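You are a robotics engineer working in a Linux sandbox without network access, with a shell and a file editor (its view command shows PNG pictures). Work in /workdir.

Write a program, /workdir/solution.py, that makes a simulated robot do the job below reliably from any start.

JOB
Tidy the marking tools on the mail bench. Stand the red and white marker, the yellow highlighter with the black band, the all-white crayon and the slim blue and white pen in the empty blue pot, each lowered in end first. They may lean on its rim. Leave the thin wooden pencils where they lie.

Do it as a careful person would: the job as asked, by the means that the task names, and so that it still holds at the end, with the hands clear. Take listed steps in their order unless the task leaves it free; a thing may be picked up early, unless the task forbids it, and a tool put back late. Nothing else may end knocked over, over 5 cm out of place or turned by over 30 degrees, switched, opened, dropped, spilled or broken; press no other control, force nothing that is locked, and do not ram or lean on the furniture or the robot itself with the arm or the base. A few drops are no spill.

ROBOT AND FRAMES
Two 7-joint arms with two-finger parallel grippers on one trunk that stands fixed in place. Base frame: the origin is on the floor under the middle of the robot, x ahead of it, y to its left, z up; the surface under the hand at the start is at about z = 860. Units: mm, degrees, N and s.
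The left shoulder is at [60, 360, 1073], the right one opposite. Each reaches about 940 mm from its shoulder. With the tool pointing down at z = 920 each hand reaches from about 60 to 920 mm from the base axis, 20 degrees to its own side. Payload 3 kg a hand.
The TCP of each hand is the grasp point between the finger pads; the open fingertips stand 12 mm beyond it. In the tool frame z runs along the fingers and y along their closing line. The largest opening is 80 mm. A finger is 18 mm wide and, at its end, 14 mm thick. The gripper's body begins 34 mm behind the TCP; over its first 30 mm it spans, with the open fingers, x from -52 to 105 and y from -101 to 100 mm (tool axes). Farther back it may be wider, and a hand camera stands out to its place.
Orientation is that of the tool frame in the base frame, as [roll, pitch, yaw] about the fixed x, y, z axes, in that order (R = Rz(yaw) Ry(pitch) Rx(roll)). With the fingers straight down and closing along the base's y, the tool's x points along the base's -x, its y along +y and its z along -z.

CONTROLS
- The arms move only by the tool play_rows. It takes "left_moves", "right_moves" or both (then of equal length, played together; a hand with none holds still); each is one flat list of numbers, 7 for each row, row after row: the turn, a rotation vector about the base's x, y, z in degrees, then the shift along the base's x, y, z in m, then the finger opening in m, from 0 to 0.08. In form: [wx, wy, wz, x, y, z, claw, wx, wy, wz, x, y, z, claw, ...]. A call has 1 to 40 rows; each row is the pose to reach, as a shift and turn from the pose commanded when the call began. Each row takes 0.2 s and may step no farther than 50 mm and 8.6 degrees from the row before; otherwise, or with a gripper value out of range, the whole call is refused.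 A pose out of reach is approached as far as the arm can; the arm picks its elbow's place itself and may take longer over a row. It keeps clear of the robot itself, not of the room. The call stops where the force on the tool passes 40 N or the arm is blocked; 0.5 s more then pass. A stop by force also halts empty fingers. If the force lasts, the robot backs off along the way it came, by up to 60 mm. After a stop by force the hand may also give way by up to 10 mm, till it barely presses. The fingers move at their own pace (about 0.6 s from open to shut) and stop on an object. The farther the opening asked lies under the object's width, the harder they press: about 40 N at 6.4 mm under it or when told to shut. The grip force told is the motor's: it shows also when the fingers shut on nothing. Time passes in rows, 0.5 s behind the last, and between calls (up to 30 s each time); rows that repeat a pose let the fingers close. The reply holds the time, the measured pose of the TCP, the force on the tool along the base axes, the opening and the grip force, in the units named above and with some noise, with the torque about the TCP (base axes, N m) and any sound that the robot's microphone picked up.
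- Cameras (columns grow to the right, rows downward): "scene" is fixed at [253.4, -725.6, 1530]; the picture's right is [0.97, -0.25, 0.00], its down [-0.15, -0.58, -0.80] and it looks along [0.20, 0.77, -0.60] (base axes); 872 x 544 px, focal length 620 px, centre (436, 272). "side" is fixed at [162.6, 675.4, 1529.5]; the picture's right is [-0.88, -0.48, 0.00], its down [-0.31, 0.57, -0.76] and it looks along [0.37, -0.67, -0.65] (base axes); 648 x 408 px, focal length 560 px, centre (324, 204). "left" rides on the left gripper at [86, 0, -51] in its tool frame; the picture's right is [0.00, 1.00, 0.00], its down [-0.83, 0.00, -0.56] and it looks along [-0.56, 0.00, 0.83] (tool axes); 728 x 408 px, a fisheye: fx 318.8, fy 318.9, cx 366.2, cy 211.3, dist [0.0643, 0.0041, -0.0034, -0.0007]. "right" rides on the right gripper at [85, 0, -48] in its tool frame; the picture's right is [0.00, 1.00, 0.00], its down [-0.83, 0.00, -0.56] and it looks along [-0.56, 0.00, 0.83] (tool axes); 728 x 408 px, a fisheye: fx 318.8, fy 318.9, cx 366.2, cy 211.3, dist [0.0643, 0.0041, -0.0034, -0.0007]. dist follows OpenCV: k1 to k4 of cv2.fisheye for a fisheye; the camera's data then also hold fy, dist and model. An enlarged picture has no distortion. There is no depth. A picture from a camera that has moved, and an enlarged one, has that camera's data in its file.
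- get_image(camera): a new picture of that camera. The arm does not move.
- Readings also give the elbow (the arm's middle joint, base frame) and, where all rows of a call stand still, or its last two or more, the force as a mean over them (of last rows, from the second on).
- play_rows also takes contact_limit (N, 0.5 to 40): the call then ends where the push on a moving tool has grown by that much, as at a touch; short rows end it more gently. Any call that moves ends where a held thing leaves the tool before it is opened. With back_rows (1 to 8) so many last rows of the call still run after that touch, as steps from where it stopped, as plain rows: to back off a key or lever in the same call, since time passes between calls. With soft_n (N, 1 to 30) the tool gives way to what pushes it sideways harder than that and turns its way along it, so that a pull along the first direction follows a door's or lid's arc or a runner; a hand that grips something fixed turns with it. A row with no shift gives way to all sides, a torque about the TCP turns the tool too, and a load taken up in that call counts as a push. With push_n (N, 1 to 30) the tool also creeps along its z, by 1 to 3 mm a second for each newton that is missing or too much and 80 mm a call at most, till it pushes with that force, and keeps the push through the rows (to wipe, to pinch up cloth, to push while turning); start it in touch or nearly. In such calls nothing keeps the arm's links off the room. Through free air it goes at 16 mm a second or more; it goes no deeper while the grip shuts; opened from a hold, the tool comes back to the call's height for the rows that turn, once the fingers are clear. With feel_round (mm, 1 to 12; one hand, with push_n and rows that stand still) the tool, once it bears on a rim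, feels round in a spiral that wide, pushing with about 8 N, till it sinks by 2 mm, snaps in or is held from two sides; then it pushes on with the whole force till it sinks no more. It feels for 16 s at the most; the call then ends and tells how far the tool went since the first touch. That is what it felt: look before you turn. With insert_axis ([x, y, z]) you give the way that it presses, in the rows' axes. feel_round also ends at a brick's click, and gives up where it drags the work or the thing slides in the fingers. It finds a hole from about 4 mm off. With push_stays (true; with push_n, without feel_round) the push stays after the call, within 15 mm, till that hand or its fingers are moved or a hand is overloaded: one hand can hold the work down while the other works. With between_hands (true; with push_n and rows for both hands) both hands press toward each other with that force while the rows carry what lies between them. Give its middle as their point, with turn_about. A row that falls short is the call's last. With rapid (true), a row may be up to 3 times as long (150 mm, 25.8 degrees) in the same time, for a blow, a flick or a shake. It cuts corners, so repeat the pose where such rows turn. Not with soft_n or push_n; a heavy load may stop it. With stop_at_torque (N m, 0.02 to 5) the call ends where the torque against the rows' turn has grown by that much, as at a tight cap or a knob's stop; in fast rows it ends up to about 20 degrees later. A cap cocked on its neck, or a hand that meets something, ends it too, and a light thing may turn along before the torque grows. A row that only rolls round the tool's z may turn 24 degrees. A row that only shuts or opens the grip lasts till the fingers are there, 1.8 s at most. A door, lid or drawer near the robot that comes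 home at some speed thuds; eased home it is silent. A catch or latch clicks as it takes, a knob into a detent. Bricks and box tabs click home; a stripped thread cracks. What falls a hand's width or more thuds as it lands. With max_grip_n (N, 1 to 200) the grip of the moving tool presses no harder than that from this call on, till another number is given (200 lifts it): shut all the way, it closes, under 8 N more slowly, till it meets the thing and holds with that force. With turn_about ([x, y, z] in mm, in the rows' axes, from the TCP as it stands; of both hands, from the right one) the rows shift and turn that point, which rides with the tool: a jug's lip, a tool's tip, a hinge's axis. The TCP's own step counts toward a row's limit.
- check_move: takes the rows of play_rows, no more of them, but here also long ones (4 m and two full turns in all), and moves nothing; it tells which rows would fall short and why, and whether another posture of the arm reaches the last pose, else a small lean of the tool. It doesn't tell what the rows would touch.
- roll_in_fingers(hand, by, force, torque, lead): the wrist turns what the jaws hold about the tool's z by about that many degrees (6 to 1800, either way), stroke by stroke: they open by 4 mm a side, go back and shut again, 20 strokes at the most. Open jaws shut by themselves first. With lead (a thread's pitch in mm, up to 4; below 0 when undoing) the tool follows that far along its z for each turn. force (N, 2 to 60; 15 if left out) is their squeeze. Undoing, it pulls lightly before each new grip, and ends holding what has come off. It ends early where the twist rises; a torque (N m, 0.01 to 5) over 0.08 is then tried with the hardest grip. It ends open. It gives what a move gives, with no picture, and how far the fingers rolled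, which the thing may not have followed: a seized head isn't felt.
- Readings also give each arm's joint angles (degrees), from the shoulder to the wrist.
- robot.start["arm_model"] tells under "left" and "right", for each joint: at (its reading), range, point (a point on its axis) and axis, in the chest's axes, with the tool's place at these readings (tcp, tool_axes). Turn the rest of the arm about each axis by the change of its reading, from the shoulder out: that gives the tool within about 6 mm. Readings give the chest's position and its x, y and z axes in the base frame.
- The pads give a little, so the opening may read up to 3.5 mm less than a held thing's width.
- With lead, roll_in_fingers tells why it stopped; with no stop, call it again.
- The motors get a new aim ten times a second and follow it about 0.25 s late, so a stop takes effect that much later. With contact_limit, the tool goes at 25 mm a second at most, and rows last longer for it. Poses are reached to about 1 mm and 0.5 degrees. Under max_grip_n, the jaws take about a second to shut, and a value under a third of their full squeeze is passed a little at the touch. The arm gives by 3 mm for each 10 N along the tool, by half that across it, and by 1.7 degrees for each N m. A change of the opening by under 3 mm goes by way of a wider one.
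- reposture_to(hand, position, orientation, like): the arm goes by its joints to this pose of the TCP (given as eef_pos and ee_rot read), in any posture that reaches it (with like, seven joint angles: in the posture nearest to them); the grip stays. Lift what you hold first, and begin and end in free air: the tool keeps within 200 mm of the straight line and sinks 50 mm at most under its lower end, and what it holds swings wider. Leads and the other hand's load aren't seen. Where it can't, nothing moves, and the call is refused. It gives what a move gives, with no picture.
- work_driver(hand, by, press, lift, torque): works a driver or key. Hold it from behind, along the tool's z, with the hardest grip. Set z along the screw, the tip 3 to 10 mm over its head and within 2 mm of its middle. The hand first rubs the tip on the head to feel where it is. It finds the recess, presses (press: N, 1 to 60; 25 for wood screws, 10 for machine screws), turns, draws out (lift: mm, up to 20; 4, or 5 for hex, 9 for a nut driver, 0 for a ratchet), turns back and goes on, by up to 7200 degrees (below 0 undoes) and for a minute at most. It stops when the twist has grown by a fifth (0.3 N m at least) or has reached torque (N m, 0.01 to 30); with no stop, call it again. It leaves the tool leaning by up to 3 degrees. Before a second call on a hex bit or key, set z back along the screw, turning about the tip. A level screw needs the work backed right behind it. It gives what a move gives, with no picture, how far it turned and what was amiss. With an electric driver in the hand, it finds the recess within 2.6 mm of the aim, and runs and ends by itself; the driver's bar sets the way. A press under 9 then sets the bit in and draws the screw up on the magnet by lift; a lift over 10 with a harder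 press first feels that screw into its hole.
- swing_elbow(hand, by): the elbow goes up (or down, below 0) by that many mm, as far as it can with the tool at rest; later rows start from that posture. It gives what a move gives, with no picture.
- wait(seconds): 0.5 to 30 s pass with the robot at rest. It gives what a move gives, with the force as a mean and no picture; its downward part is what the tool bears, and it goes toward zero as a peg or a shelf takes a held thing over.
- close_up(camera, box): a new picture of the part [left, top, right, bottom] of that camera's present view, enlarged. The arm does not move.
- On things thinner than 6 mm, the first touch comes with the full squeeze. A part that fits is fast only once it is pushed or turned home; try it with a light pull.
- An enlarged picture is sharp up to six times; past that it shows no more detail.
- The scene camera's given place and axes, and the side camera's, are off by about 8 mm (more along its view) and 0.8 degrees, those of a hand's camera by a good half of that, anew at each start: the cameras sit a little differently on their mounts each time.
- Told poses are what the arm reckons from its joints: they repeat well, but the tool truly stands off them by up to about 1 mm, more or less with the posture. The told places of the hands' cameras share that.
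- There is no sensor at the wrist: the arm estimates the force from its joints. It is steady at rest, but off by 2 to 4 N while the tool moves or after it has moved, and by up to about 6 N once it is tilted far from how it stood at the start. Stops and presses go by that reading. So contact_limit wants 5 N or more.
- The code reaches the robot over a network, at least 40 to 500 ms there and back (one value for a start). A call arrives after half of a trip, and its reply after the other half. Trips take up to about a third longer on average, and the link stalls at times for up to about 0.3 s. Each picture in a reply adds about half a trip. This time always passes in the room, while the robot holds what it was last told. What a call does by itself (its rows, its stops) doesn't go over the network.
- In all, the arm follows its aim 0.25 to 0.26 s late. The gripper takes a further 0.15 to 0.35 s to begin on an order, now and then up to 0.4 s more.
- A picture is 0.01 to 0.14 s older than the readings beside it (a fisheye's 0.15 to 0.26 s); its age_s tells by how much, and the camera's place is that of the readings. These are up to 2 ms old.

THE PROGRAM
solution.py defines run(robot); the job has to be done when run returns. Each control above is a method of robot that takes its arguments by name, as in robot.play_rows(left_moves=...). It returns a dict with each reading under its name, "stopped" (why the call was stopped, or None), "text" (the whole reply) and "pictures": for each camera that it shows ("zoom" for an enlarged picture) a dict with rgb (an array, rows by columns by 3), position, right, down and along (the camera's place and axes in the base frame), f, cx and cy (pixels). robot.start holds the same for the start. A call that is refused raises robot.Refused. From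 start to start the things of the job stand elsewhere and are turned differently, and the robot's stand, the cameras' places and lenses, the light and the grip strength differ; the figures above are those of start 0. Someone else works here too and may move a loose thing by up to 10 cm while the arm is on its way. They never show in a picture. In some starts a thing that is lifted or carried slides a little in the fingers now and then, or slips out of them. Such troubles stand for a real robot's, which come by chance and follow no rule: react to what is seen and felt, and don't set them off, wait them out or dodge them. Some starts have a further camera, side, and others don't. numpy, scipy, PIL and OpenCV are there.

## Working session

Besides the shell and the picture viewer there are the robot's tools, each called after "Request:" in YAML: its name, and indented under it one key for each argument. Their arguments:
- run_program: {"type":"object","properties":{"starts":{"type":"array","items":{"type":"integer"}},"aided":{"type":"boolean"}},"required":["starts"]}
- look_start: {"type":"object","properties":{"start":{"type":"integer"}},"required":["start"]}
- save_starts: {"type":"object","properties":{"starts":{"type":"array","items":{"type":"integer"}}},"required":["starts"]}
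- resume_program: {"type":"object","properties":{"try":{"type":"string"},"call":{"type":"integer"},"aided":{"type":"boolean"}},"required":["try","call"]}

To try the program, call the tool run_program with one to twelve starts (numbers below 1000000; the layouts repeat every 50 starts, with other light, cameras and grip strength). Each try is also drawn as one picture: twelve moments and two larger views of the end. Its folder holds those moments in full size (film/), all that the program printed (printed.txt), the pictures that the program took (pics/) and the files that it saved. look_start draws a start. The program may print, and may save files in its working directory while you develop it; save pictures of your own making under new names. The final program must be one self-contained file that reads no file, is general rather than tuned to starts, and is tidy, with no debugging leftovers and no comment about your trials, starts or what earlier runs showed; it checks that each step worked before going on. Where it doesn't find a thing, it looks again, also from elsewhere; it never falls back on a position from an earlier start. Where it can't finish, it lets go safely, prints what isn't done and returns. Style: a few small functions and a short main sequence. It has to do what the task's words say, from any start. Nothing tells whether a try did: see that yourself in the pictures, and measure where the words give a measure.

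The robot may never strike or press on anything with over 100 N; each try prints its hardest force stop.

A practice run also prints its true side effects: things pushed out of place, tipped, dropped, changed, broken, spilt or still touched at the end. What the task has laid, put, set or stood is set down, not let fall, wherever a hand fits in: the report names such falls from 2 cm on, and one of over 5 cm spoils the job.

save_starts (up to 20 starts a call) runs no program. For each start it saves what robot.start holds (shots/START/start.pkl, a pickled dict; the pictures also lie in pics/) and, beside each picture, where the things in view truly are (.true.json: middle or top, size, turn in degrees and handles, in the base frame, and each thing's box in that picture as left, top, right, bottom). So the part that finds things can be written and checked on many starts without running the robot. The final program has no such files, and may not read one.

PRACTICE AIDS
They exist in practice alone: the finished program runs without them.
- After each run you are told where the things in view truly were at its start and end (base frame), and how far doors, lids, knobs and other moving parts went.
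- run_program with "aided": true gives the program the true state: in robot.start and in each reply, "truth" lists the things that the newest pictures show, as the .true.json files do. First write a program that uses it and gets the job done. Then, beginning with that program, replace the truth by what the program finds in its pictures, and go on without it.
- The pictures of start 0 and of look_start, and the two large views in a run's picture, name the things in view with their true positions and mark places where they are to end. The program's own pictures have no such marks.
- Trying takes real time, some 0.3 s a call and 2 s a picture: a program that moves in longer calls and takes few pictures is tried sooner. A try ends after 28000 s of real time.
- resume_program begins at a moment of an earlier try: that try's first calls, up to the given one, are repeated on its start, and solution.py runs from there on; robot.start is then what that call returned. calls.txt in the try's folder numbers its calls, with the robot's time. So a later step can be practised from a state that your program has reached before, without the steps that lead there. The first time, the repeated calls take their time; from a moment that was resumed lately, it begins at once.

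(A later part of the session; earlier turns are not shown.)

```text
   park 102 169.5 True  79.9 rel [-159.  -32.  395.] [367.0, 174.0, 926.0] 96.0 74 [864.0, 989.0] pot [350. 183.]  []

start 5: the program ran to its end; ended at 199 s after 130 calls; force stops 0; side effects: none; picture: runs/004_start5/film.png
truly, at the start (base frame, mm): marker middle [339.0, -200.0, 868.0], turned 94.0 degrees; pencil pot middle [347.0, 136.0, 905.0], turned 151.0 degrees; highlighter middle [359.0, -353.0, 867.0], turned 58.0 degrees; lumber crayon middle [542.0, 80.0, 867.0], turned 98.0 degrees; pen middle [458.0, 303.0, 864.0], turned -40.0 degrees; sample parcel middle [600.0, -280.0, 895.0], turned -88.0 degrees; sign in a laminating pouch middle [620.0, 235.0, 860.0], turned 178.0 degrees; sign in a laminating pouch middle [620.0, 375.0, 861.0], turned -179.0 degrees; hole punch lever middle [878.0, 280.0, 1051.0], turned to -0.0 degrees (shut 0.0, open 36.0); postal scale tare key middle [679.0, -335.0, 888.0], slid to -0.0 (shut 0.0, open 3.0); heavy stapler lever middle [858.0, 73.0, 1043.0], turned to -0.0 degrees (shut 0.0, open 24.0)
truly, at the end (base frame, mm): marker middle [330.0, 127.0, 932.0], turned 179.0 degrees; pencil pot middle [347.0, 136.0, 905.0], turned 151.0 degrees; highlighter middle [368.0, 127.0, 932.0], turned -100.0 degrees; lumber crayon middle [351.0, 142.0, 917.0], turned 179.0 degrees; pen middle [435.0, 196.0, 864.0], turned 34.0 degrees; sealed letter middle [607.0, -573.0, 870.0], turned -88.0 degrees; sealed letter middle [607.0, -569.0, 866.0], turned -90.0 degrees; sealed letter middle [607.0, -565.0, 862.0], turned -92.0 degrees; contract middle [425.0, -710.0, 862.0], turned 177.0 degrees; bid middle [425.0, 720.0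, 862.0], turned -176.0 degrees; sign in a laminating pouch middle [620.0, 375.0, 861.0], turned -179.0 degrees; sample parcel middle [600.0, -280.0, 895.0], turned -88.0 degrees; postal scale tare key middle [679.0, -335.0, 888.0], slid to -0.0 (shut 0.0, open 3.0)
truly, parts that move: hole punch lever turns from 0 (shut) to 36 (open) degrees: -0 at the start, -0 to -0 on the way, -0 at the end; postal scale tare key slides from 0 (shut) to 3 (open) mm: -0 at the start, -0 to -0 on the way, -0 at the end; heavy stapler lever turns from 0 (shut) to 24 (open) degrees: -0 at the start, -0 to -0 on the way, -0 at the end; laminator power switch turns from -12 (shut) to 12 (open) degrees: -12 at the start, -12 to -12 on the way, -12 at the end; postage meter clear key slides from 0 (shut) to 3 (open) mm: -0 at the start, -0 to -0 on the way, -0 at the end; postage meter zero key slides from 0 (shut) to 3 (open) mm: -0 at the start, -0 to -0 on the way, -0 at the end; postage meter enter key slides from 0 (shut) to 3 (open) mm: -0 at the start, -0 to -0 on the way, -0 at the end; postage meter seven key slides from 0 (shut) to 3 (open) mm: -0 at the start, -0 to -0 on the way, -0 at the end
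 103 158.3 True  18.9 rel [70. 14. 80.] [355.0, 147.0, 920.0] -180.0 109 [863.0, 976.0] pot [347. 136.]  []
   top 104 161.2 True  80.0 rel [ -2.  78. 174.] [355.0, 147.0, 920.0] -180.0 109 [863.0, 976.0] pot [347. 136.]  []
   top 106 162.9 True  80.0 rel [ -3. -63. 174.] [355.0, 147.0, 920.0] -180.0 109 [863.0, 976.0] pot [347. 136.]  []
   park 108 165.8 True  80.0 rel [-145.  -44.  391.] [355.0, 147.0, 920.0] -180.0 109 [863.0, 976.0] pot [347. 136.]  []
pen left 45 12 [502. 266. 874. 180. -45. 140.] [382. 154. 987. 191.  50.  48.]
   up 110 172.7 True  25.2 rel [-108.   -1.  190.] [458.0, 303.0, 864.0] -40.0 0 [860.0, 869.0] pot [347. 136.]  []
   low 113 174.5 True  25.2 rel [ 2.  0. 80.] [458.0, 303.0, 864.0] -40.0 0 [860.0, 869.0] pot [347. 136.]  []
   down 115 177.4 False nd): the force on the tool changed by as much as was asked; the c 25.2 rel [33. -0. 48.] [458.0, 303.0, 864.0] -40.0 0 [860.0, 869.0] pot [347. 136.] (array([-29.3,  39.7,  52.9, 112.1, -37.4,  94.6,   4.5]), array([502., 266., 875., 180., -45., 140.])) []
   shut 116 178.6 True  6.6 rel [33. -0. 48.] [458.0, 303.0, 865.0] -40.0 0 [860.0, 869.0] pot [347. 136.]  []
   lift 117 180.5 True  6.6 rel [33. -1. 48.] [457.0, 302.0, 1065.0] -40.0 0 [1060.0, 1069.0] pot [347. 136.]  []
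   hi 118 185.1 True  6.6 rel [33. -0. 48.] [388.0, 145.0, 1080.0] -13.0 95 [1012.0, 1147.0] pot [347. 136.]  []
   mid 121 186.9 False  6.4 rel [28.  1. 44.] [384.0, 144.0, 1037.0] 3.0 96 [969.0, 1104.0] pot [347. 136.] (array([ -12.8,   -7.6,   24.8,  127.8,   37.6,   98.8, -134.2]), array([ 399.,  152., 1086.,  190.,   51.,   48.])) []
   in 123 188.0 False nd): the force on the tool changed by as much as was asked; the c 6.4 rel [24.  1. 41.] [383.0, 144.0, 1041.0] -2.0 96 [973.0, 1108.0] pot [347. 136.] (array([ -12.5,   -7.8,   24.8,  128. ,   37.5,   98.5, -134. ]), array([ 398.,  151., 1086.,  190.,   50.,   48.])) []
   open 124 189.2 True  14.4 rel [192.  40.  70.] [461.0, 180.0, 891.0] 30.0 141 [877.0, 904.0] pot [347. 136.]  ['heard: thud']
   back 125 190.8 True  14.4 rel [178.  17.  68.] [435.0, 196.0, 864.0] 34.0 180 [860.0, 869.0] pot [347. 136.]  []
   top 126 193.9 True  79.8 rel [ 30. 157. 241.] [435.0, 196.0, 864.0] 34.0 180 [860.0, 869.0] pot [347. 136.]  []
   top 128 195.6 True  79.8 rel [ 29.  18. 241.] [435.0, 196.0, 864.0] 34.0 180 [860.0, 869.0] pot [347. 136.]  []
   park 130 198.5 True  79.8 rel [-72.  35. 412.] [435.0, 196.0, 864.0] 34.0 180 [860.0, 869.0] pot [347. 136.]  []

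start 6: the program ran to its end; ended at 225 s after 126 calls; force stops 0; side effects: none; picture: runs/004_start6/film.png
truly, at the start (base frame, mm): marker middle [375.0, 45.0, 868.0], turned 169.0 degrees; pencil pot middle [481.0, -41.0, 905.0], turned 134.0 degrees; highlighter middle [375.0, -444.0, 867.0], turned 74.0 degrees; lumber crayon middle [455.0, 175.0, 867.0], turned 161.0 degrees; pen middle [387.0, 386.0, 864.0], turned 33.0 degrees; hole punch lever middle [828.0, 280.0, 1051.0], turned to -0.0 degrees (shut 0.0, open 36.0); sign in a laminating pouch middle [570.0, 235.0, 860.0], turned 178.0 degrees; sign in a laminating pouch middle [570.0, 375.0, 861.0], turned -179.0 degrees; sample parcel middle [550.0, -280.0, 895.0], turned -88.0 degrees; heavy stapler lever middle [808.0, 73.0, 1043.0], turned to -0.0 degrees (shut 0.0, open 24.0); postal scale tare key middle [629.0, -335.0, 888.0], slid to -0.0 (shut 0.0, open 3.0); laminator power switch middle [774.0, 530.0, 952.0], turned to -12.0 degrees (shut -12.0, open 12.0); postage meter clear key middle [769.0, -437.0, 978.0], slid to -0.0 (shut 0.0, open 3.0); postal scale middle [722.0, -280.0, 882.0], turned -90.0 degrees; punch pins middle [890.0, 280.0, 923.0], slid to 0.0 (shut -1.0, open 14.0); hole punch middle [808.0, 280.0, 901.0], turned -90.0 degrees
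truly, at the end (base frame, mm): marker middle [464.0, -51.0, 932.0], turned -176.0 degrees; pencil pot middle [481.0, -41.0, 905.0], turned 134.0 degrees; highlighter middle [479.0, -58.0, 930.0], turned -136.0 degrees; lumber crayon middle [492.0, -32.0, 920.0], turned -172.0 degrees; pen middle [481.0, -25.0, 925.0], turned 38.0 degrees; sealed letter middle [557.0, -573.0, 870.0], turned -88.0 degrees; sealed letter middle [557.0, -569.0, 866.0], turned -90.0 degrees; sealed letter middle [557.0, -565.0, 862.0], turned -92.0 degrees; sign in a laminating pouch middle [570.0, 375.0, 861.0], turned -179.0 degrees; sample parcel middle [550.0, -280.0, 895.0], turned -88.0 degrees; contract middle [375.0, -710.0, 862.0], turned 177.0 degrees; postal scale tare key middle [629.0, -335.0, 888.0], slid to -0.0 (shut 0.0, open 3.0); bid middle [375.0, 720.0, 862.0], turned -176.0 degrees; postage meter power switch middle [758.0, -555.0, 979.0], turned to 12.0 degrees (shut -12.0, open 12.0); postage meter enter key middle [769.0, -491.0, 978.0], slid to -0.0 (shut 0.0, open 3.0); postage meter zero key middle [769.0, -464.0, 978.0], slid to -0.0 (shut 0.0, open 3.0)
truly, parts that move: hole punch lever turns from 0 (shut) to 36 (open) degrees: -0 at the start, -0 to -0 on the way, -0 at the end; heavy stapler lever turns from 0 (shut) to 24 (open) degrees: -0 at the start, -0 to -0 on the way, -0 at the end; postal scale tare key slides from 0 (shut) to 3 (open) mm: -0 at the start, -0 to -0 on the way, -0 at the end; laminator power switch turns from -12 (shut) to 12 (open) degrees: -12 at the start, -12 to -12 on the way, -12 at the end; postage meter clear key slides from 0 (shut) to 3 (open) mm: -0 at the start, -0 to -0 on the way, -0 at the end; punch pins slides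 from -1 (shut) to 14 (open) mm: 0 at the start, 0 to 0 on the way, 0 at the end; postage meter seven key slides from 0 (shut) to 3 (open) mm: -0 at the start, -0 to -0 on the way, -0 at the end; postage meter zero key slides from 0 (shut) to 3 (open) mm: -0 at the start, -0 to -0 on the way, -0 at the end
, 967., 189.,  55.,  87.])) []
   open 98 167.5 True  19.2 rel [34.  1. 33.] [480.0, -24.0, 921.0] -128.0 103 [863.0, 979.0] pot [481. -41.]  []
   back 99 169.5 True  19.2 rel [81.  8. 68.] [487.0, -25.0, 921.0] -145.0 102 [863.0, 979.0] pot [481. -41.]  []
   top 100 172.8 True  79.7 rel [  1.  76. 175.] [487.0, -25.0, 921.0] -145.0 102 [863.0, 979.0] pot [481. -41.]  []
   top 102 175.0 True  79.7 rel [ -0. -65. 173.] [487.0, -25.0, 921.0] -145.0 102 [863.0, 979.0] pot [481. -41.]  []
   park 104 179.5 True  79.7 rel [-284.   89.  486.] [487.0, -25.0, 921.0] -145.0 102 [863.0, 979.0] pot [481. -41.]  []
pen left 45 12 [435. 417. 874. 180. -45. 213.] [456. -14. 987. 190.  51. 127.]
   up 106 187.9 True  25.4 rel [-110.   -0.  190.] [387.0, 386.0, 864.0] 33.0 0 [860.0, 869.0] pot [481. -41.]  []
   low 109 190.7 True  25.4 rel [ 1. -0. 79.] [387.0, 386.0, 864.0] 33.0 0 [860.0, 869.0] pot [481. -41.]  []
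   down 111 194.1 False nd): the force on the tool changed by as much as was asked; the c 25.2 rel [32. -0. 48.] [387.0, 386.0, 864.0] 33.0 0 [860.0, 869.0] pot [481. -41.] (array([-17.9,  16.5,   3. , 129.1,  12.2,  78.3,  10.9]), array([435., 417., 875., 180., -45., 213.])) []
   shut 112 195.5 True  6.5 rel [33. -0. 48.] [387.0, 386.0, 865.0] 33.0 0 [860.0, 869.0] pot [481. -41.]  []
   lift 113 197.8 True  6.5 rel [33. -0. 48.] [387.0, 386.0, 1065.0] 33.0 0 [1060.0, 1069.0] pot [481. -41.]  []
   hi 114 202.6 True  6.5 rel [34. -0. 48.] [464.0, -10.0, 1079.0] 77.0 96 [1012.0, 1147.0] pot [481. -41.]  []
   mid 117 205.5 True  6.5 rel [34.  0. 48.] [462.0, -17.0, 1024.0] 72.0 96 [956.0, 1091.0] pot [481. -41.]  []
   in 119 210.9 False nd): the force on the tool changed by as much as was asked; the c 6.5 rel [34.  0. 48.] [459.0, -31.0, 932.0] 71.0 95 [864.0, 999.0] pot [481. -41.] (array([  47.1,    0. ,   -1.4,  137.7,  114.7,   16.6, -120.4]), array([456., -14., 988., 190.,  50., 127.])) []
   open 120 212.2 True  14.4 rel [35.  2. 48.] [460.0, -29.0, 931.0] 68.0 96 [864.0, 999.0] pot [481. -41.]  []
   back 121 214.2 True  14.4 rel [74. 23. 97.] [481.0, -25.0, 925.0] 38.0 82 [864.0, 987.0] pot [481. -41.]  []
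   top 122 217.7 True  79.9 rel [  3.  70. 171.] [481.0, -25.0, 925.0] 38.0 82 [864.0, 987.0] pot [481. -41.]  []
   top 124 220.0 True  79.9 rel [  1. -70. 169.] [481.0, -25.0, 925.0] 38.0 82 [864.0, 987.0] pot [481. -41.]  []
   park 126 224.8 True  79.9 rel [-289.   80.  480.] [481.0, -25.0, 925.0] 38.0 82 [864.0, 987.0] pot [481. -41.]  []

start 7: the program ran to its end; ended at 128 s after 120 calls; force stops 0; side effects: none; picture: runs/004_start7/film.png
truly, at the start (base frame, mm): marker middle [273.0, -68.0, 868.0], turned 73.0 degrees; pencil pot middle [318.0, 109.0, 905.0], turned -154.0 degrees; highlighter middle [417.0, -359.0, 867.0], turned -113.0 degrees; lumber crayon middle [494.0, 34.0, 867.0], turned -44.0 degrees; pen middle [449.0, 294.0, 864.0], turned 138.0 degrees; hole punch lever middle [827.0, 230.0, 1051.0], turned to -0.0 degrees (shut 0.0, open 36.0); sample parcel middle [550.0, -330.0, 895.0], turned -88.0 degrees; sign in a laminating pouch middle [570.0, 185.0, 860.0], turned 178.0 degrees; sign in a laminating pouch middle [570.0, 325.0, 861.0], turned -179.0 degrees; heavy stapler lever middle [808.0, 23.0, 1043.0], turned to -0.0 degrees (shut 0.0, open 24.0); postal scale tare key middle [629.0, -385.0, 888.0], slid to -0.0 (shut 0.0, open 3.0); laminator power switch middle [774.0, 480.0, 952.0], turned to -12.0 degrees (shut -12.0, open 12.0); hole punch middle [807.0, 230.0, 901.0], turned -90.0 degrees; punch pins middle [890.0, 230.0, 923.0], slid to 0.0 (shut -1.0, open 14.0); postal scale middle [723.0, -330.0, 882.0], turned -90.0 degrees; staple driver middle [841.0, 23.0, 937.0], slid to 0.0 (shut -1.0, open 13.0)
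truly, at the end (base frame, mm): marker middle [305.0, 94.0, 932.0], turned 41.0 degrees; pencil pot middle [318.0, 109.0, 905.0], turned -154.0 degrees; highlighter middle [417.0, -359.0, 867.0], turned -113.0 degrees; lumber crayon middle [326.0, 124.0, 921.0], turned 77.0 degrees; pen middle [296.0, 120.0, 932.0], turned -11.0 degrees; sample parcel middle [550.0, -330.0, 895.0], turned -88.0 degrees; bid middle [375.0, 670.0, 862.0], turned -176.0 degrees; sealed letter middle [557.0, -623.0, 870.0], turned -88.0 degrees; sealed letter middle [557.0, -619.0, 866.0], turned -90.0 degrees; sealed letter middle [557.0, -615.0, 862.0], turned -92.0 degrees; postal scale tare key middle [629.0, -385.0, 888.0], slid to -0.0 (shut 0.0, open 3.0); sign in a laminating pouch middle [570.0, 325.0, 861.0], turned -179.0 degrees; postage meter clear key middle [769.0, -487.0, 978.0], slid to -0.0 (shut 0.0, open 3.0); postage meter zero key middle [769.0, -514.0, 978.0], slid to -0.0 (shut 0.0, open 3.0); contract middle [375.0, -760.0, 862.0], turned 177.0 degrees; postage meter enter key middle [769.0, -541.0, 978.0], slid to -0.0 (shut 0.0, open 3.0)
truly, parts that move: hole punch lever turns from 0 (shut) to 36 (open) degrees: -0 at the start, -0 to -0 on the way, -0 at the end; heavy stapler lever turns from 0 (shut) to 24 (open) degrees: -0 at the start, -0 to -0 on the way, -0 at the end; postal scale tare key slides from 0 (shut) to 3 (open) mm: -0 at the start, -0 to -0 on the way, -0 at the end; laminator power switch turns from -12 (shut) to 12 (open) degrees: -12 at the start, -12 to -12 on the way, -12 at the end; punch pins slides from -1 (shut) to 14 (open) mm: 0 at the start, 0 to 0 on the way, 0 at the end; staple driver slides from -1 (shut) to 13 (open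) mm: 0 at the start, 0 to 0 on the way, 0 at the end; postage meter clear key slides from 0 (shut) to 3 (open) mm: -0 at the start, -0 to -0 on the way, -0 at the end; laminator front upper roller turns from 0 (shut) to 360 (open) degrees: 0 at the start, 0 to 0 on the way, 0 at the end
sked; the c 12.1 rel [32.  0. 34.] [326.0, 123.0, 922.0] -55.0 90 [864.0, 979.0] pot [318. 109.] (array([  25.5,  -15.3,   -7. ,  157.6,   56.4,   66.1, -138.8]), array([330., 130., 968., 180.,  53.,  60.])) []
   open 92 81.8 True  19.2 rel [33. -1. 34.] [326.0, 124.0, 921.0] 52.0 90 [864.0, 979.0] pot [318. 109.]  []
   back 93 83.8 True  19.2 rel [81. -0. 70.] [326.0, 124.0, 921.0] 52.0 90 [864.0, 979.0] pot [318. 109.]  []
   top 94 86.6 True  79.7 rel [  3.  78. 174.] [326.0, 124.0, 921.0] 52.0 90 [864.0, 979.0] pot [318. 109.]  []
   top 96 88.3 True  79.7 rel [ -0. -61. 174.] [326.0, 124.0, 921.0] 52.0 90 [864.0, 979.0] pot [318. 109.]  []
   park 98 91.5 True  79.7 rel [-161.  -75.  403.] [326.0, 124.0, 921.0] 52.0 90 [864.0, 979.0] pot [318. 109.]  []
pen left 45 12 [492. 256. 874. 180. -45. 138.] [301. 130. 989. 174.  43.  36.]
   up 100 98.1 True  24.8 rel [-109.   -1.  189.] [449.0, 294.0, 864.0] 138.0 0 [860.0, 869.0] pot [318. 109.]  []
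   low 103 100.0 True  24.8 rel [ 2.  1. 80.] [449.0, 294.0, 864.0] 138.0 0 [860.0, 869.0] pot [318. 109.]  []
   down 105 102.7 True  24.8 rel [33.  0. 49.] [449.0, 294.0, 864.0] 138.0 0 [860.0, 869.0] pot [318. 109.]  []
   shut 106 103.8 True  6.2 rel [34.  0. 49.] [449.0, 294.0, 864.0] 138.0 0 [860.0, 869.0] pot [318. 109.]  []
   lift 107 105.8 True  6.2 rel [34.  0. 48.] [448.0, 295.0, 1065.0] 138.0 1 [1059.0, 1070.0] pot [318. 109.]  []
   hi 108 110.4 True  6.2 rel [34. -0. 48.] [287.0, 128.0, 1080.0] -22.0 88 [1012.0, 1147.0] pot [318. 109.]  []
   mid 111 112.2 True  6.2 rel [34. -0. 49.] [291.0, 125.0, 1025.0] -23.0 88 [957.0, 1093.0] pot [318. 109.]  []
   in 113 117.1 False nd): the force on the tool changed by as much as was asked; the c 6.2 rel [34.  0. 48.] [298.0, 121.0, 932.0] -23.0 88 [864.0, 999.0] pot [318. 109.] (array([  31.5,  -21.4,   -7.5,  156.6,   40.8,   68.7, -140.8]), array([301., 130., 990., 174.,  43.,  35.])) []
   open 114 118.2 True  14.3 rel [32. -0. 50.] [296.0, 120.0, 932.0] -11.0 86 [864.0, 999.0] pot [318. 109.]  []
   back 115 120.0 True  14.3 rel [74. -0. 91.] [296.0, 120.0, 932.0] -11.0 86 [864.0, 999.0] pot [318. 109.]  []
   top 116 123.2 True  79.7 rel [  0.  48. 163.] [296.0, 120.0, 932.0] -11.0 86 [864.0, 999.0] pot [318. 109.]  []
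   top 118 125.0 True  79.7 rel [ -0. -92. 162.] [296.0, 120.0, 932.0] -11.0 86 [864.0, 999.0] pot [318. 109.]  []
   park 120 128.3 True  79.7 rel [-172. -102.  396.] [296.0, 120.0, 932.0] -11.0 86 [864.0, 999.0] pot [318. 109.]  []

start 8: the program ran to its end; ended at 188 s after 116 calls; force stops 0; side effects: none; picture: runs/004_start8/film.png
truly, at the start (base frame, mm): marker middle [359.0, -179.0, 868.0], turned -149.0 degrees; pencil pot middle [533.0, -109.0, 905.0], turned -9.0 degrees; highlighter middle [474.0, -438.0, 867.0], turned -63.0 degrees; lumber crayon middle [509.0, 186.0, 867.0], turned -116.0 degrees; pen middle [371.0, 315.0, 864.0], turned 174.0 degrees; sample parcel middle [600.0, -330.0, 895.0], turned -88.0 degrees; hole punch lever middle [878.0, 230.0, 1051.0], turned to -0.0 degrees (shut 0.0, open 36.0); postal scale tare key middle [679.0, -385.0, 888.0], slid to -0.0 (shut 0.0, open 3.0); sign in a laminating pouch middle [620.0, 185.0, 860.0], turned 178.0 degrees; heavy stapler lever middle [858.0, 23.0, 1043.0], turned to -0.0 degrees (shut 0.0, open 24.0); postage meter clear key middle [819.0, -487.0, 978.0], slid to -0.0 (shut 0.0, open 3.0); postal scale middle [772.0, -330.0, 882.0], turned -90.0 degrees; postage meter zero key middle [819.0, -514.0, 978.0], slid to -0.0 (shut 0.0, open 3.0); postage meter seven key middle [846.0, -487.0, 978.0], slid to -0.0 (shut 0.0, open 3.0); sign in a laminating pouch middle [620.0, 325.0, 861.0], turned -179.0 degrees; postage meter eight key middle [846.0, -514.0, 978.0], slid to -0.0 (shut 0.0, open 3.0)
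truly, at the end (base frame, mm): marker middle [506.0, -120.0, 932.0], turned 104.0 degrees; pencil pot middle [527.0, -111.0, 905.0], turned -4.0 degrees; highlighter middle [524.0, -129.0, 929.0], turned 21.0 degrees; lumber crayon middle [531.0, -93.0, 921.0], turned 40.0 degrees; pen middle [511.0, -97.0, 930.0], turned -79.0 degrees; bid middle [425.0, 670.0, 862.0], turned -176.0 degrees; sample parcel middle [600.0, -330.0, 895.0], turned -88.0 degrees; sealed letter middle [607.0, -623.0, 870.0], turned -88.0 degrees; sealed letter middle [607.0, -619.0, 866.0], turned -90.0 degrees; sealed letter middle [607.0, -615.0, 862.0], turned -92.0 degrees; postal scale tare key middle [679.0, -385.0, 888.0], slid to -0.0 (shut 0.0, open 3.0); sign in a laminating pouch middle [620.0, 325.0, 861.0], turned -179.0 degrees; contract middle [425.0, -760.0, 862.0], turned 177.0 degrees
truly, parts that move: hole punch lever turns from 0 (shut) to 36 (open) degrees: -0 at the start, -0 to -0 on the way, -0 at the end; postal scale tare key slides from 0 (shut) to 3 (open) mm: -0 at the start, -0 to -0 on the way, -0 at the end; heavy stapler lever turns from 0 (shut) to 24 (open) degrees: -0 at the start, -0 to -0 on the way, -0 at the end; postage meter clear key slides from 0 (shut) to 3 (open) mm: -0 at the start, -0 to -0 on the way, -0 at the end; postage meter zero key slides from 0 (shut) to 3 (open) mm: -0 at the start, -0 to -0 on the way, -0 at the end; postage meter seven key slides from 0 (shut) to 3 (open) mm: -0 at the start, -0 to -0 on the way, -0 at the end; postage meter eight key slides from 0 (shut) to 3 (open) mm: -0 at the start, -0 to -0 on the way, -0 at the end; postage meter enter key slides from 0 (shut) to 3 (open) mm: -0 at the start, -0 to -0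 on the way, -0 at the end
1.0] 50.0 101 [863.0, 980.0] pot [ 533. -109.]  []
   back 89 138.6 True  19.3 rel [72.  8. 78.] [539.0, -92.0, 921.0] 35.0 101 [863.0, 979.0] pot [ 533. -109.]  []
   top 90 141.4 True  79.6 rel [  1.  75. 174.] [539.0, -92.0, 921.0] 35.0 101 [863.0, 979.0] pot [ 533. -109.]  []
   top 92 143.3 False  79.6 rel [  2. -53. 174.] [539.0, -92.0, 921.0] 35.0 101 [863.0, 979.0] pot [ 533. -109.] (array([ 41.4,  57.5,  17.5,  26.1, -24.7, 108.5, -43.1]), array([ 593., -138., 1088.,  180.,  -15.,   90.])) []
   park 94 148.2 True  79.6 rel [-343.  141.  521.] [539.0, -92.0, 921.0] 35.0 101 [863.0, 979.0] pot [ 533. -109.]  []
pen left 45 12 [428. 309. 874. 180. -45. 174.] [508. -82. 987. 190.  51. 127.]
   up 96 155.0 True  24.8 rel [-108.   -1.  190.] [371.0, 315.0, 864.0] 174.0 0 [860.0, 869.0] pot [ 533. -109.]  []
   low 99 156.9 True  24.8 rel [ 2.  0. 79.] [371.0, 315.0, 864.0] 174.0 0 [860.0, 869.0] pot [ 533. -109.]  []
   down 101 159.7 True  24.8 rel [33.  0. 49.] [371.0, 315.0, 864.0] 174.0 0 [860.0, 869.0] pot [ 533. -109.]  []
   shut 102 160.9 True  6.6 rel [34. -1. 48.] [370.0, 314.0, 865.0] 174.0 0 [860.0, 869.0] pot [ 533. -109.]  []
   lift 103 162.9 True  6.6 rel [30. -0. 51.] [371.0, 314.0, 1060.0] 174.0 5 [1050.0, 1070.0] pot [ 533. -109.]  []
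   hi 104 167.0 True  6.6 rel [29. -0. 51.] [520.0, -82.0, 1080.0] -89.0 101 [1012.0, 1147.0] pot [ 533. -109.]  []
   mid 107 168.9 True  6.6 rel [30.  0. 51.] [517.0, -90.0, 1025.0] -89.0 101 [958.0, 1092.0] pot [ 533. -109.]  []
   in 109 173.9 False nd): the force on the tool changed by as much as was asked; the c 6.6 rel [30.  1. 51.] [514.0, -103.0, 931.0] -87.0 100 [864.0, 998.0] pot [ 527. -111.] (array([  14.1,   15.5,   35.6,  121. ,  108.3,    7.5, -118.2]), array([508., -83., 986., 190.,  50., 127.])) []
   open 110 175.2 True  13.7 rel [35.  1. 46.] [511.0, -97.0, 930.0] -79.0 107 [864.0, 996.0] pot [ 527. -111.]  []
   back 111 177.2 True  13.7 rel [77.  2. 90.] [511.0, -97.0, 930.0] -79.0 107 [864.0, 996.0] pot [ 527. -111.]  []
   top 112 180.4 True  79.8 rel [ -1.  47. 164.] [511.0, -97.0, 930.0] -79.0 107 [864.0, 996.0] pot [ 527. -111.]  []
   top 114 182.5 False  79.8 rel [ -0. -82. 164.] [511.0, -97.0, 930.0] -79.0 107 [864.0, 996.0] pot [ 527. -111.] (array([ 41.5,  57.9,  18.1,  25.4, -25.6, 108.8, -43.2]), array([ 593., -139., 1089.,  180.,  -15.,   90.])) []
   park 116 187.7 True  79.8 rel [-351.  109.  517.] [511.0, -97.0, 930.0] -79.0 107 [864.0, 996.0] pot [ 527. -111.]  []

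start 9: the program ran to its end; ended at 200 s after 102 calls; force stops 0; side effects: none; picture: runs/004_start9/film.png
truly, at the start (base frame, mm): marker middle [340.0, -320.0, 868.0], turned -148.0 degrees; pencil pot middle [363.0, -83.0, 905.0], turned -95.0 degrees; highlighter middle [384.0, -228.0, 867.0], turned -154.0 degrees; lumber crayon middle [459.0, 160.0, 867.0], turned -119.0 degrees; pen middle [284.0, 45.0, 864.0], turned -89.0 degrees; sample parcel middle [550.0, -330.0, 895.0], turned -88.0 degrees; heavy stapler lever middle [808.0, 23.0, 1043.0], turned to -0.0 degrees (shut 0.0, open 24.0); postal scale tare key middle [629.0, -385.0, 888.0], slid to -0.0 (shut 0.0, open 3.0); hole punch lever middle [827.0, 230.0, 1051.0], turned to -0.0 degrees (shut 0.0, open 36.0); sign in a laminating pouch middle [570.0, 185.0, 860.0], turned 178.0 degrees; staple driver middle [841.0, 23.0, 937.0], slid to 0.0 (shut -1.0, open 13.0); postage meter clear key middle [769.0, -487.0, 978.0], slid to -0.0 (shut 0.0, open 3.0); postal scale middle [723.0, -330.0, 882.0], turned -90.0 degrees; postage meter zero key middle [769.0, -514.0, 978.0], slid to -0.0 (shut 0.0, open 3.0)
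truly, at the end (base frame, mm): marker middle [349.0, -99.0, 932.0], turned 43.0 degrees; pencil pot middle [363.0, -83.0, 905.0], turned -95.0 degrees; highlighter middle [366.0, -100.0, 931.0], turned -122.0 degrees; lumber crayon middle [355.0, -69.0, 921.0], turned -2.0 degrees; pen middle [343.0, -68.0, 931.0], turned -109.0 degrees; sample parcel middle [550.0, -330.0, 895.0], turned -88.0 degrees; bid middle [375.0, 670.0, 862.0], turned -176.0 degrees; sealed letter middle [557.0, -623.0, 870.0], turned -88.0 degrees; sealed letter middle [557.0, -619.0, 866.0], turned -90.0 degrees; sealed letter middle [557.0, -615.0, 862.0], turned -92.0 degrees; postal scale tare key middle [629.0, -385.0, 888.0], slid to -0.0 (shut 0.0, open 3.0); sign in a laminating pouch middle [570.0, 325.0, 861.0], turned -179.0 degrees; postage meter clear key middle [769.0, -487.0, 978.0], slid to -0.0 (shut 0.0, open 3.0); contract middle [375.0, -760.0, 862.0], turned 177.0 degrees; postage meter zero key middle [769.0, -514.0, 978.0], slid to -0.0 (shut 0.0, open 3.0); postage meter enter key middle [769.0, -541.0, 978.0], slid to -0.0 (shut 0.0, open 3.0)
truly, parts that move: heavy stapler lever turns from 0 (shut) to 24 (open) degrees: -0 at the start, -0 to -0 on the way, -0 at the end; postal scale tare key slides from 0 (shut) to 3 (open) mm: -0 at the start, -0 to -0 on the way, -0 at the end; hole punch lever turns from 0 (shut) to 36 (open) degrees: -0 at the start, -0 to -0 on the way, -0 at the end; staple driver slides from -1 (shut) to 13 (open) mm: 0 at the start, 0 to 0 on the way, 0 at the end; postage meter clear key slides from 0 (shut) to 3 (open) mm: -0 at the start, -0 to -0 on the way, -0 at the end; postage meter zero key slides from 0 (shut) to 3 (open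) mm: -0 at the start, -0 to -0 on the way, -0 at the end; laminator power switch turns from -12 (shut) to 12 (open) degrees: -12 at the start, -12 to -12 on the way, -12 at the end; laminator front upper roller turns from 0 (shut) to 360 (open) degrees: 0 at the start, 0 to 0 on the way, 0 at the end
[361.0, -67.0, 922.0] 19.0 93 [864.0, 980.0] pot [363. -83.] (array([  32.2,    0. ,   14.6,  140.9,   78.9,   39.7, -116.3]), array([367., -59., 968., 187.,  47.,  85.])) []
   open 74 143.2 True  19.0 rel [26. -1. 41.] [359.0, -70.0, 922.0] -11.0 90 [864.0, 980.0] pot [363. -83.]  []
   back 75 145.3 True  19.0 rel [68. -7. 82.] [353.0, -69.0, 922.0] 169.0 90 [864.0, 979.0] pot [363. -83.]  []
   top 76 148.3 True  80.2 rel [ -1.  62. 174.] [355.0, -69.0, 921.0] 50.0 90 [864.0, 979.0] pot [363. -83.]  []
   top 78 150.8 True  80.2 rel [ -1. -78. 173.] [355.0, -69.0, 921.0] 50.0 90 [864.0, 979.0] pot [363. -83.]  []
   park 80 155.5 True  80.2 rel [-327.  -47.  507.] [355.0, -69.0, 921.0] 50.0 90 [864.0, 979.0] pot [363. -83.]  []
pen right 45 20 [283.  94. 874. 180. -45. 271.] [335. -60. 979. 192.  48. 148.]
   up 82 161.1 True  24.7 rel [-115.   -0.  184.] [284.0, 45.0, 864.0] -89.0 0 [860.0, 869.0] pot [363. -83.]  []
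   low 85 164.0 True  24.7 rel [-4. -0. 74.] [284.0, 45.0, 864.0] -89.0 0 [860.0, 869.0] pot [363. -83.]  []
   down 87 167.4 True  24.7 rel [28.  0. 43.] [284.0, 45.0, 864.0] -89.0 0 [860.0, 869.0] pot [363. -83.]  []
   shut 88 168.9 True  6.5 rel [28.  0. 42.] [284.0, 45.0, 865.0] -89.0 0 [860.0, 869.0] pot [363. -83.]  []
   lift 89 171.1 True  6.5 rel [28. -0. 42.] [284.0, 44.0, 1065.0] -89.0 1 [1060.0, 1069.0] pot [363. -83.]  []
   hi 90 176.7 True  6.5 rel [28. -0. 43.] [346.0, -52.0, 1078.0] -106.0 94 [1011.0, 1146.0] pot [363. -83.]  []
   mid 93 179.6 True  6.5 rel [28.  1. 43.] [345.0, -59.0, 1025.0] -102.0 94 [957.0, 1092.0] pot [363. -83.]  []
   in 95 185.1 False and): the force on the tool changed by as much as was asked; the  6.5 rel [28.  0. 43.] [340.0, -72.0, 931.0] -105.0 93 [864.0, 999.0] pot [363. -83.] (array([-1.940e+01, -4.760e+01,  8.420e+01,  1.456e+02, -1.000e-01,
        5.490e+01,  9.270e+01]), array([334., -59., 980., 191.,  48., 148.])) []
   open 96 186.5 True  14.4 rel [29.  3. 43.] [341.0, -70.0, 931.0] -107.0 93 [864.0, 999.0] pot [363. -83.]  []
   back 97 188.6 True  14.4 rel [70.  6. 83.] [343.0, -68.0, 931.0] -109.0 94 [864.0, 998.0] pot [363. -83.]  []
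   top 98 193.6 True  80.2 rel [-25. -50. 158.] [343.0, -68.0, 931.0] -109.0 94 [864.0, 998.0] pot [363. -83.]  []
   top 100 196.0 True  80.2 rel [-25.  90. 155.] [343.0, -68.0, 931.0] -109.0 94 [864.0, 998.0] pot [363. -83.]  []
   park 102 199.8 True  80.2 rel [-213.   57.  426.] [343.0, -68.0, 931.0] -109.0 94 [864.0, 998.0] pot [363. -83.]  []

start 10: the program ran to its end; ended at 141 s after 120 calls; force stops 0; side effects: none; picture: runs/004_start10/film.png
truly, at the start (base frame, mm): marker middle [431.0, -292.0, 868.0], turned 65.0 degrees; pencil pot middle [471.0, 105.0, 905.0], turned -97.0 degrees; highlighter middle [329.0, -297.0, 867.0], turned 47.0 degrees; lumber crayon middle [372.0, -51.0, 867.0], turned 22.0 degrees; pen middle [329.0, 355.0, 864.0], turned 42.0 degrees; heavy stapler lever middle [808.0, 73.0, 1043.0], turned to -0.0 degrees (shut 0.0, open 24.0); hole punch lever middle [828.0, 280.0, 1051.0], turned to -0.0 degrees (shut 0.0, open 36.0); postage meter clear key middle [769.0, -437.0, 978.0], slid to -0.0 (shut 0.0, open 3.0); postage meter zero key middle [769.0, -464.0, 978.0], slid to -0.0 (shut 0.0, open 3.0); postage meter seven key middle [796.0, -437.0, 978.0], slid to -0.0 (shut 0.0, open 3.0); postage meter enter key middle [769.0, -491.0, 978.0], slid to -0.0 (shut 0.0, open 3.0); postage meter eight key middle [796.0, -464.0, 978.0], slid to -0.0 (shut 0.0, open 3.0); postage meter four key middle [823.0, -437.0, 978.0], slid to -0.0 (shut 0.0, open 3.0); postal scale tare key middle [629.0, -335.0, 888.0], slid to -0.0 (shut 0.0, open 3.0); sample parcel middle [550.0, -280.0, 895.0], turned -88.0 degrees; postage meter nine key middle [796.0, -491.0, 978.0], slid to -0.0 (shut 0.0, open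 3.0)
truly, at the end (base frame, mm): marker middle [431.0, -292.0, 868.0], turned 65.0 degrees; pencil pot middle [471.0, 105.0, 905.0], turned -97.0 degrees; highlighter middle [464.0, 86.0, 932.0], turned -99.0 degrees; lumber crayon middle [463.0, 119.0, 922.0], turned 173.0 degrees; pen middle [451.0, 120.0, 931.0], turned 74.0 degrees; sealed letter middle [557.0, -573.0, 870.0], turned -88.0 degrees; sealed letter middle [557.0, -569.0, 866.0], turned -90.0 degrees; sealed letter middle [557.0, -565.0, 862.0], turned -92.0 degrees; sign in a laminating pouch middle [570.0, 375.0, 861.0], turned -179.0 degrees; sample parcel middle [550.0, -280.0, 895.0], turned -88.0 degrees; contract middle [375.0, -710.0, 862.0], turned 177.0 degrees; postal scale tare key middle [629.0, -335.0, 888.0], slid to -0.0 (shut 0.0, open 3.0); bid middle [375.0, 720.0, 862.0], turned -176.0 degrees; postage meter power switch middle [758.0, -555.0, 979.0], turned to 12.0 degrees (shut -12.0, open 12.0); postage meter enter key middle [769.0, -491.0, 978.0], slid to -0.0 (shut 0.0, open 3.0); postage meter zero key middle [769.0, -464.0, 978.0], slid to -0.0 (shut 0.0, open 3.0)
truly, parts that move: heavy stapler lever turns from 0 (shut) to 24 (open) degrees: -0 at the start, -0 to -0 on the way, -0 at the end; hole punch lever turns from 0 (shut) to 36 (open) degrees: -0 at the start, -0 to -0 on the way, -0 at the end; postage meter clear key slides from 0 (shut) to 3 (open) mm: -0 at the start, -0 to -0 on the way, -0 at the end; postage meter zero key slides from 0 (shut) to 3 (open) mm: -0 at the start, -0 to -0 on the way, -0 at the end; postage meter seven key slides from 0 (shut) to 3 (open) mm: -0 at the start, -0 to -0 on the way, -0 at the end; postage meter enter key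 slides from 0 (shut) to 3 (open) mm: -0 at the start, -0 to -0 on the way, -0 at the end; postage meter eight key slides from 0 (shut) to 3 (open) mm: -0 at the start, -0 to -0 on the way, -0 at the end; postage meter four key slides from 0 (shut) to 3 (open) mm: -0 at the start, -0 to -0 on the way, -0 at the end
was asked; the c 12.5 rel [27.  1. 38.] [469.0, 120.0, 922.0] -162.0 92 [864.0, 980.0] pot [471. 105.] (array([  21.6,   -0.4,   -6.2,  140.1,   59.8,   58.3, -124.1]), array([474., 129., 968., 187.,  47.,  85.])) []
   open 92 90.8 True  18.5 rel [26. -1. 39.] [467.0, 119.0, 922.0] 179.0 91 [864.0, 980.0] pot [471. 105.]  []
   back 93 92.7 True  18.5 rel [68. -5. 82.] [464.0, 119.0, 922.0] 169.0 90 [864.0, 979.0] pot [471. 105.]  []
   top 94 95.5 True  79.9 rel [  1.  63. 174.] [463.0, 119.0, 921.0] 142.0 90 [864.0, 979.0] pot [471. 105.]  []
   top 96 97.5 True  79.9 rel [  0. -78. 174.] [463.0, 119.0, 921.0] 142.0 90 [864.0, 979.0] pot [471. 105.]  []
   park 98 100.8 True  79.9 rel [-170.   65.  404.] [463.0, 119.0, 921.0] 142.0 90 [864.0, 979.0] pot [471. 105.]  []
pen left 45 20 [366. 388. 874. 180. -45. 222.] [443. 128. 979. 192.  48. 148.]
   up 100 109.1 True  25.3 rel [-114.   -0.  184.] [329.0, 355.0, 864.0] 42.0 0 [860.0, 869.0] pot [471. 105.]  []
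   low 103 111.1 True  25.3 rel [-4.  0. 74.] [329.0, 355.0, 864.0] 42.0 0 [860.0, 869.0] pot [471. 105.]  []
   down 105 113.9 True  25.3 rel [27. -0. 43.] [329.0, 355.0, 864.0] 42.0 0 [860.0, 869.0] pot [471. 105.]  []
   shut 106 115.1 True  6.7 rel [28. -0. 43.] [329.0, 355.0, 865.0] 42.0 1 [860.0, 869.0] pot [471. 105.]  []
   lift 107 117.1 True  6.7 rel [27. -0. 43.] [328.0, 354.0, 1064.0] 42.0 2 [1059.0, 1069.0] pot [471. 105.]  []
   hi 108 121.5 True  6.7 rel [28. -1. 43.] [455.0, 136.0, 1078.0] 76.0 94 [1011.0, 1146.0] pot [471. 105.]  []
   mid 111 123.5 True  6.7 rel [28. -0. 42.] [451.0, 128.0, 1025.0] 74.0 93 [957.0, 1092.0] pot [471. 105.]  []
   in 113 128.6 False nd): the force on the tool changed by as much as was asked; the c 6.7 rel [28. -0. 43.] [449.0, 115.0, 931.0] 72.0 93 [864.0, 999.0] pot [471. 105.] (array([  21.1,  -13.9,   14.9,  153. ,  126.5,   13.8, -121.9]), array([443., 129., 980., 192.,  48., 148.])) []
   open 114 130.0 True  13.7 rel [29.  1. 42.] [449.0, 117.0, 931.0] 77.0 94 [864.0, 999.0] pot [471. 105.]  []
   back 115 131.8 True  13.7 rel [71.  6. 82.] [451.0, 120.0, 931.0] 74.0 95 [864.0, 998.0] pot [471. 105.]  []
   top 116 135.4 True  79.9 rel [  2.  48. 165.] [451.0, 120.0, 931.0] 74.0 95 [864.0, 998.0] pot [471. 105.]  []
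   top 118 137.3 True  79.9 rel [  3. -90. 165.] [451.0, 120.0, 931.0] 74.0 95 [864.0, 998.0] pot [471. 105.]  []
   park 120 140.5 True  79.9 rel [-172.   54.  397.] [451.0, 120.0, 931.0] 74.0 95 [864.0, 998.0] pot [471. 105.]  []
```

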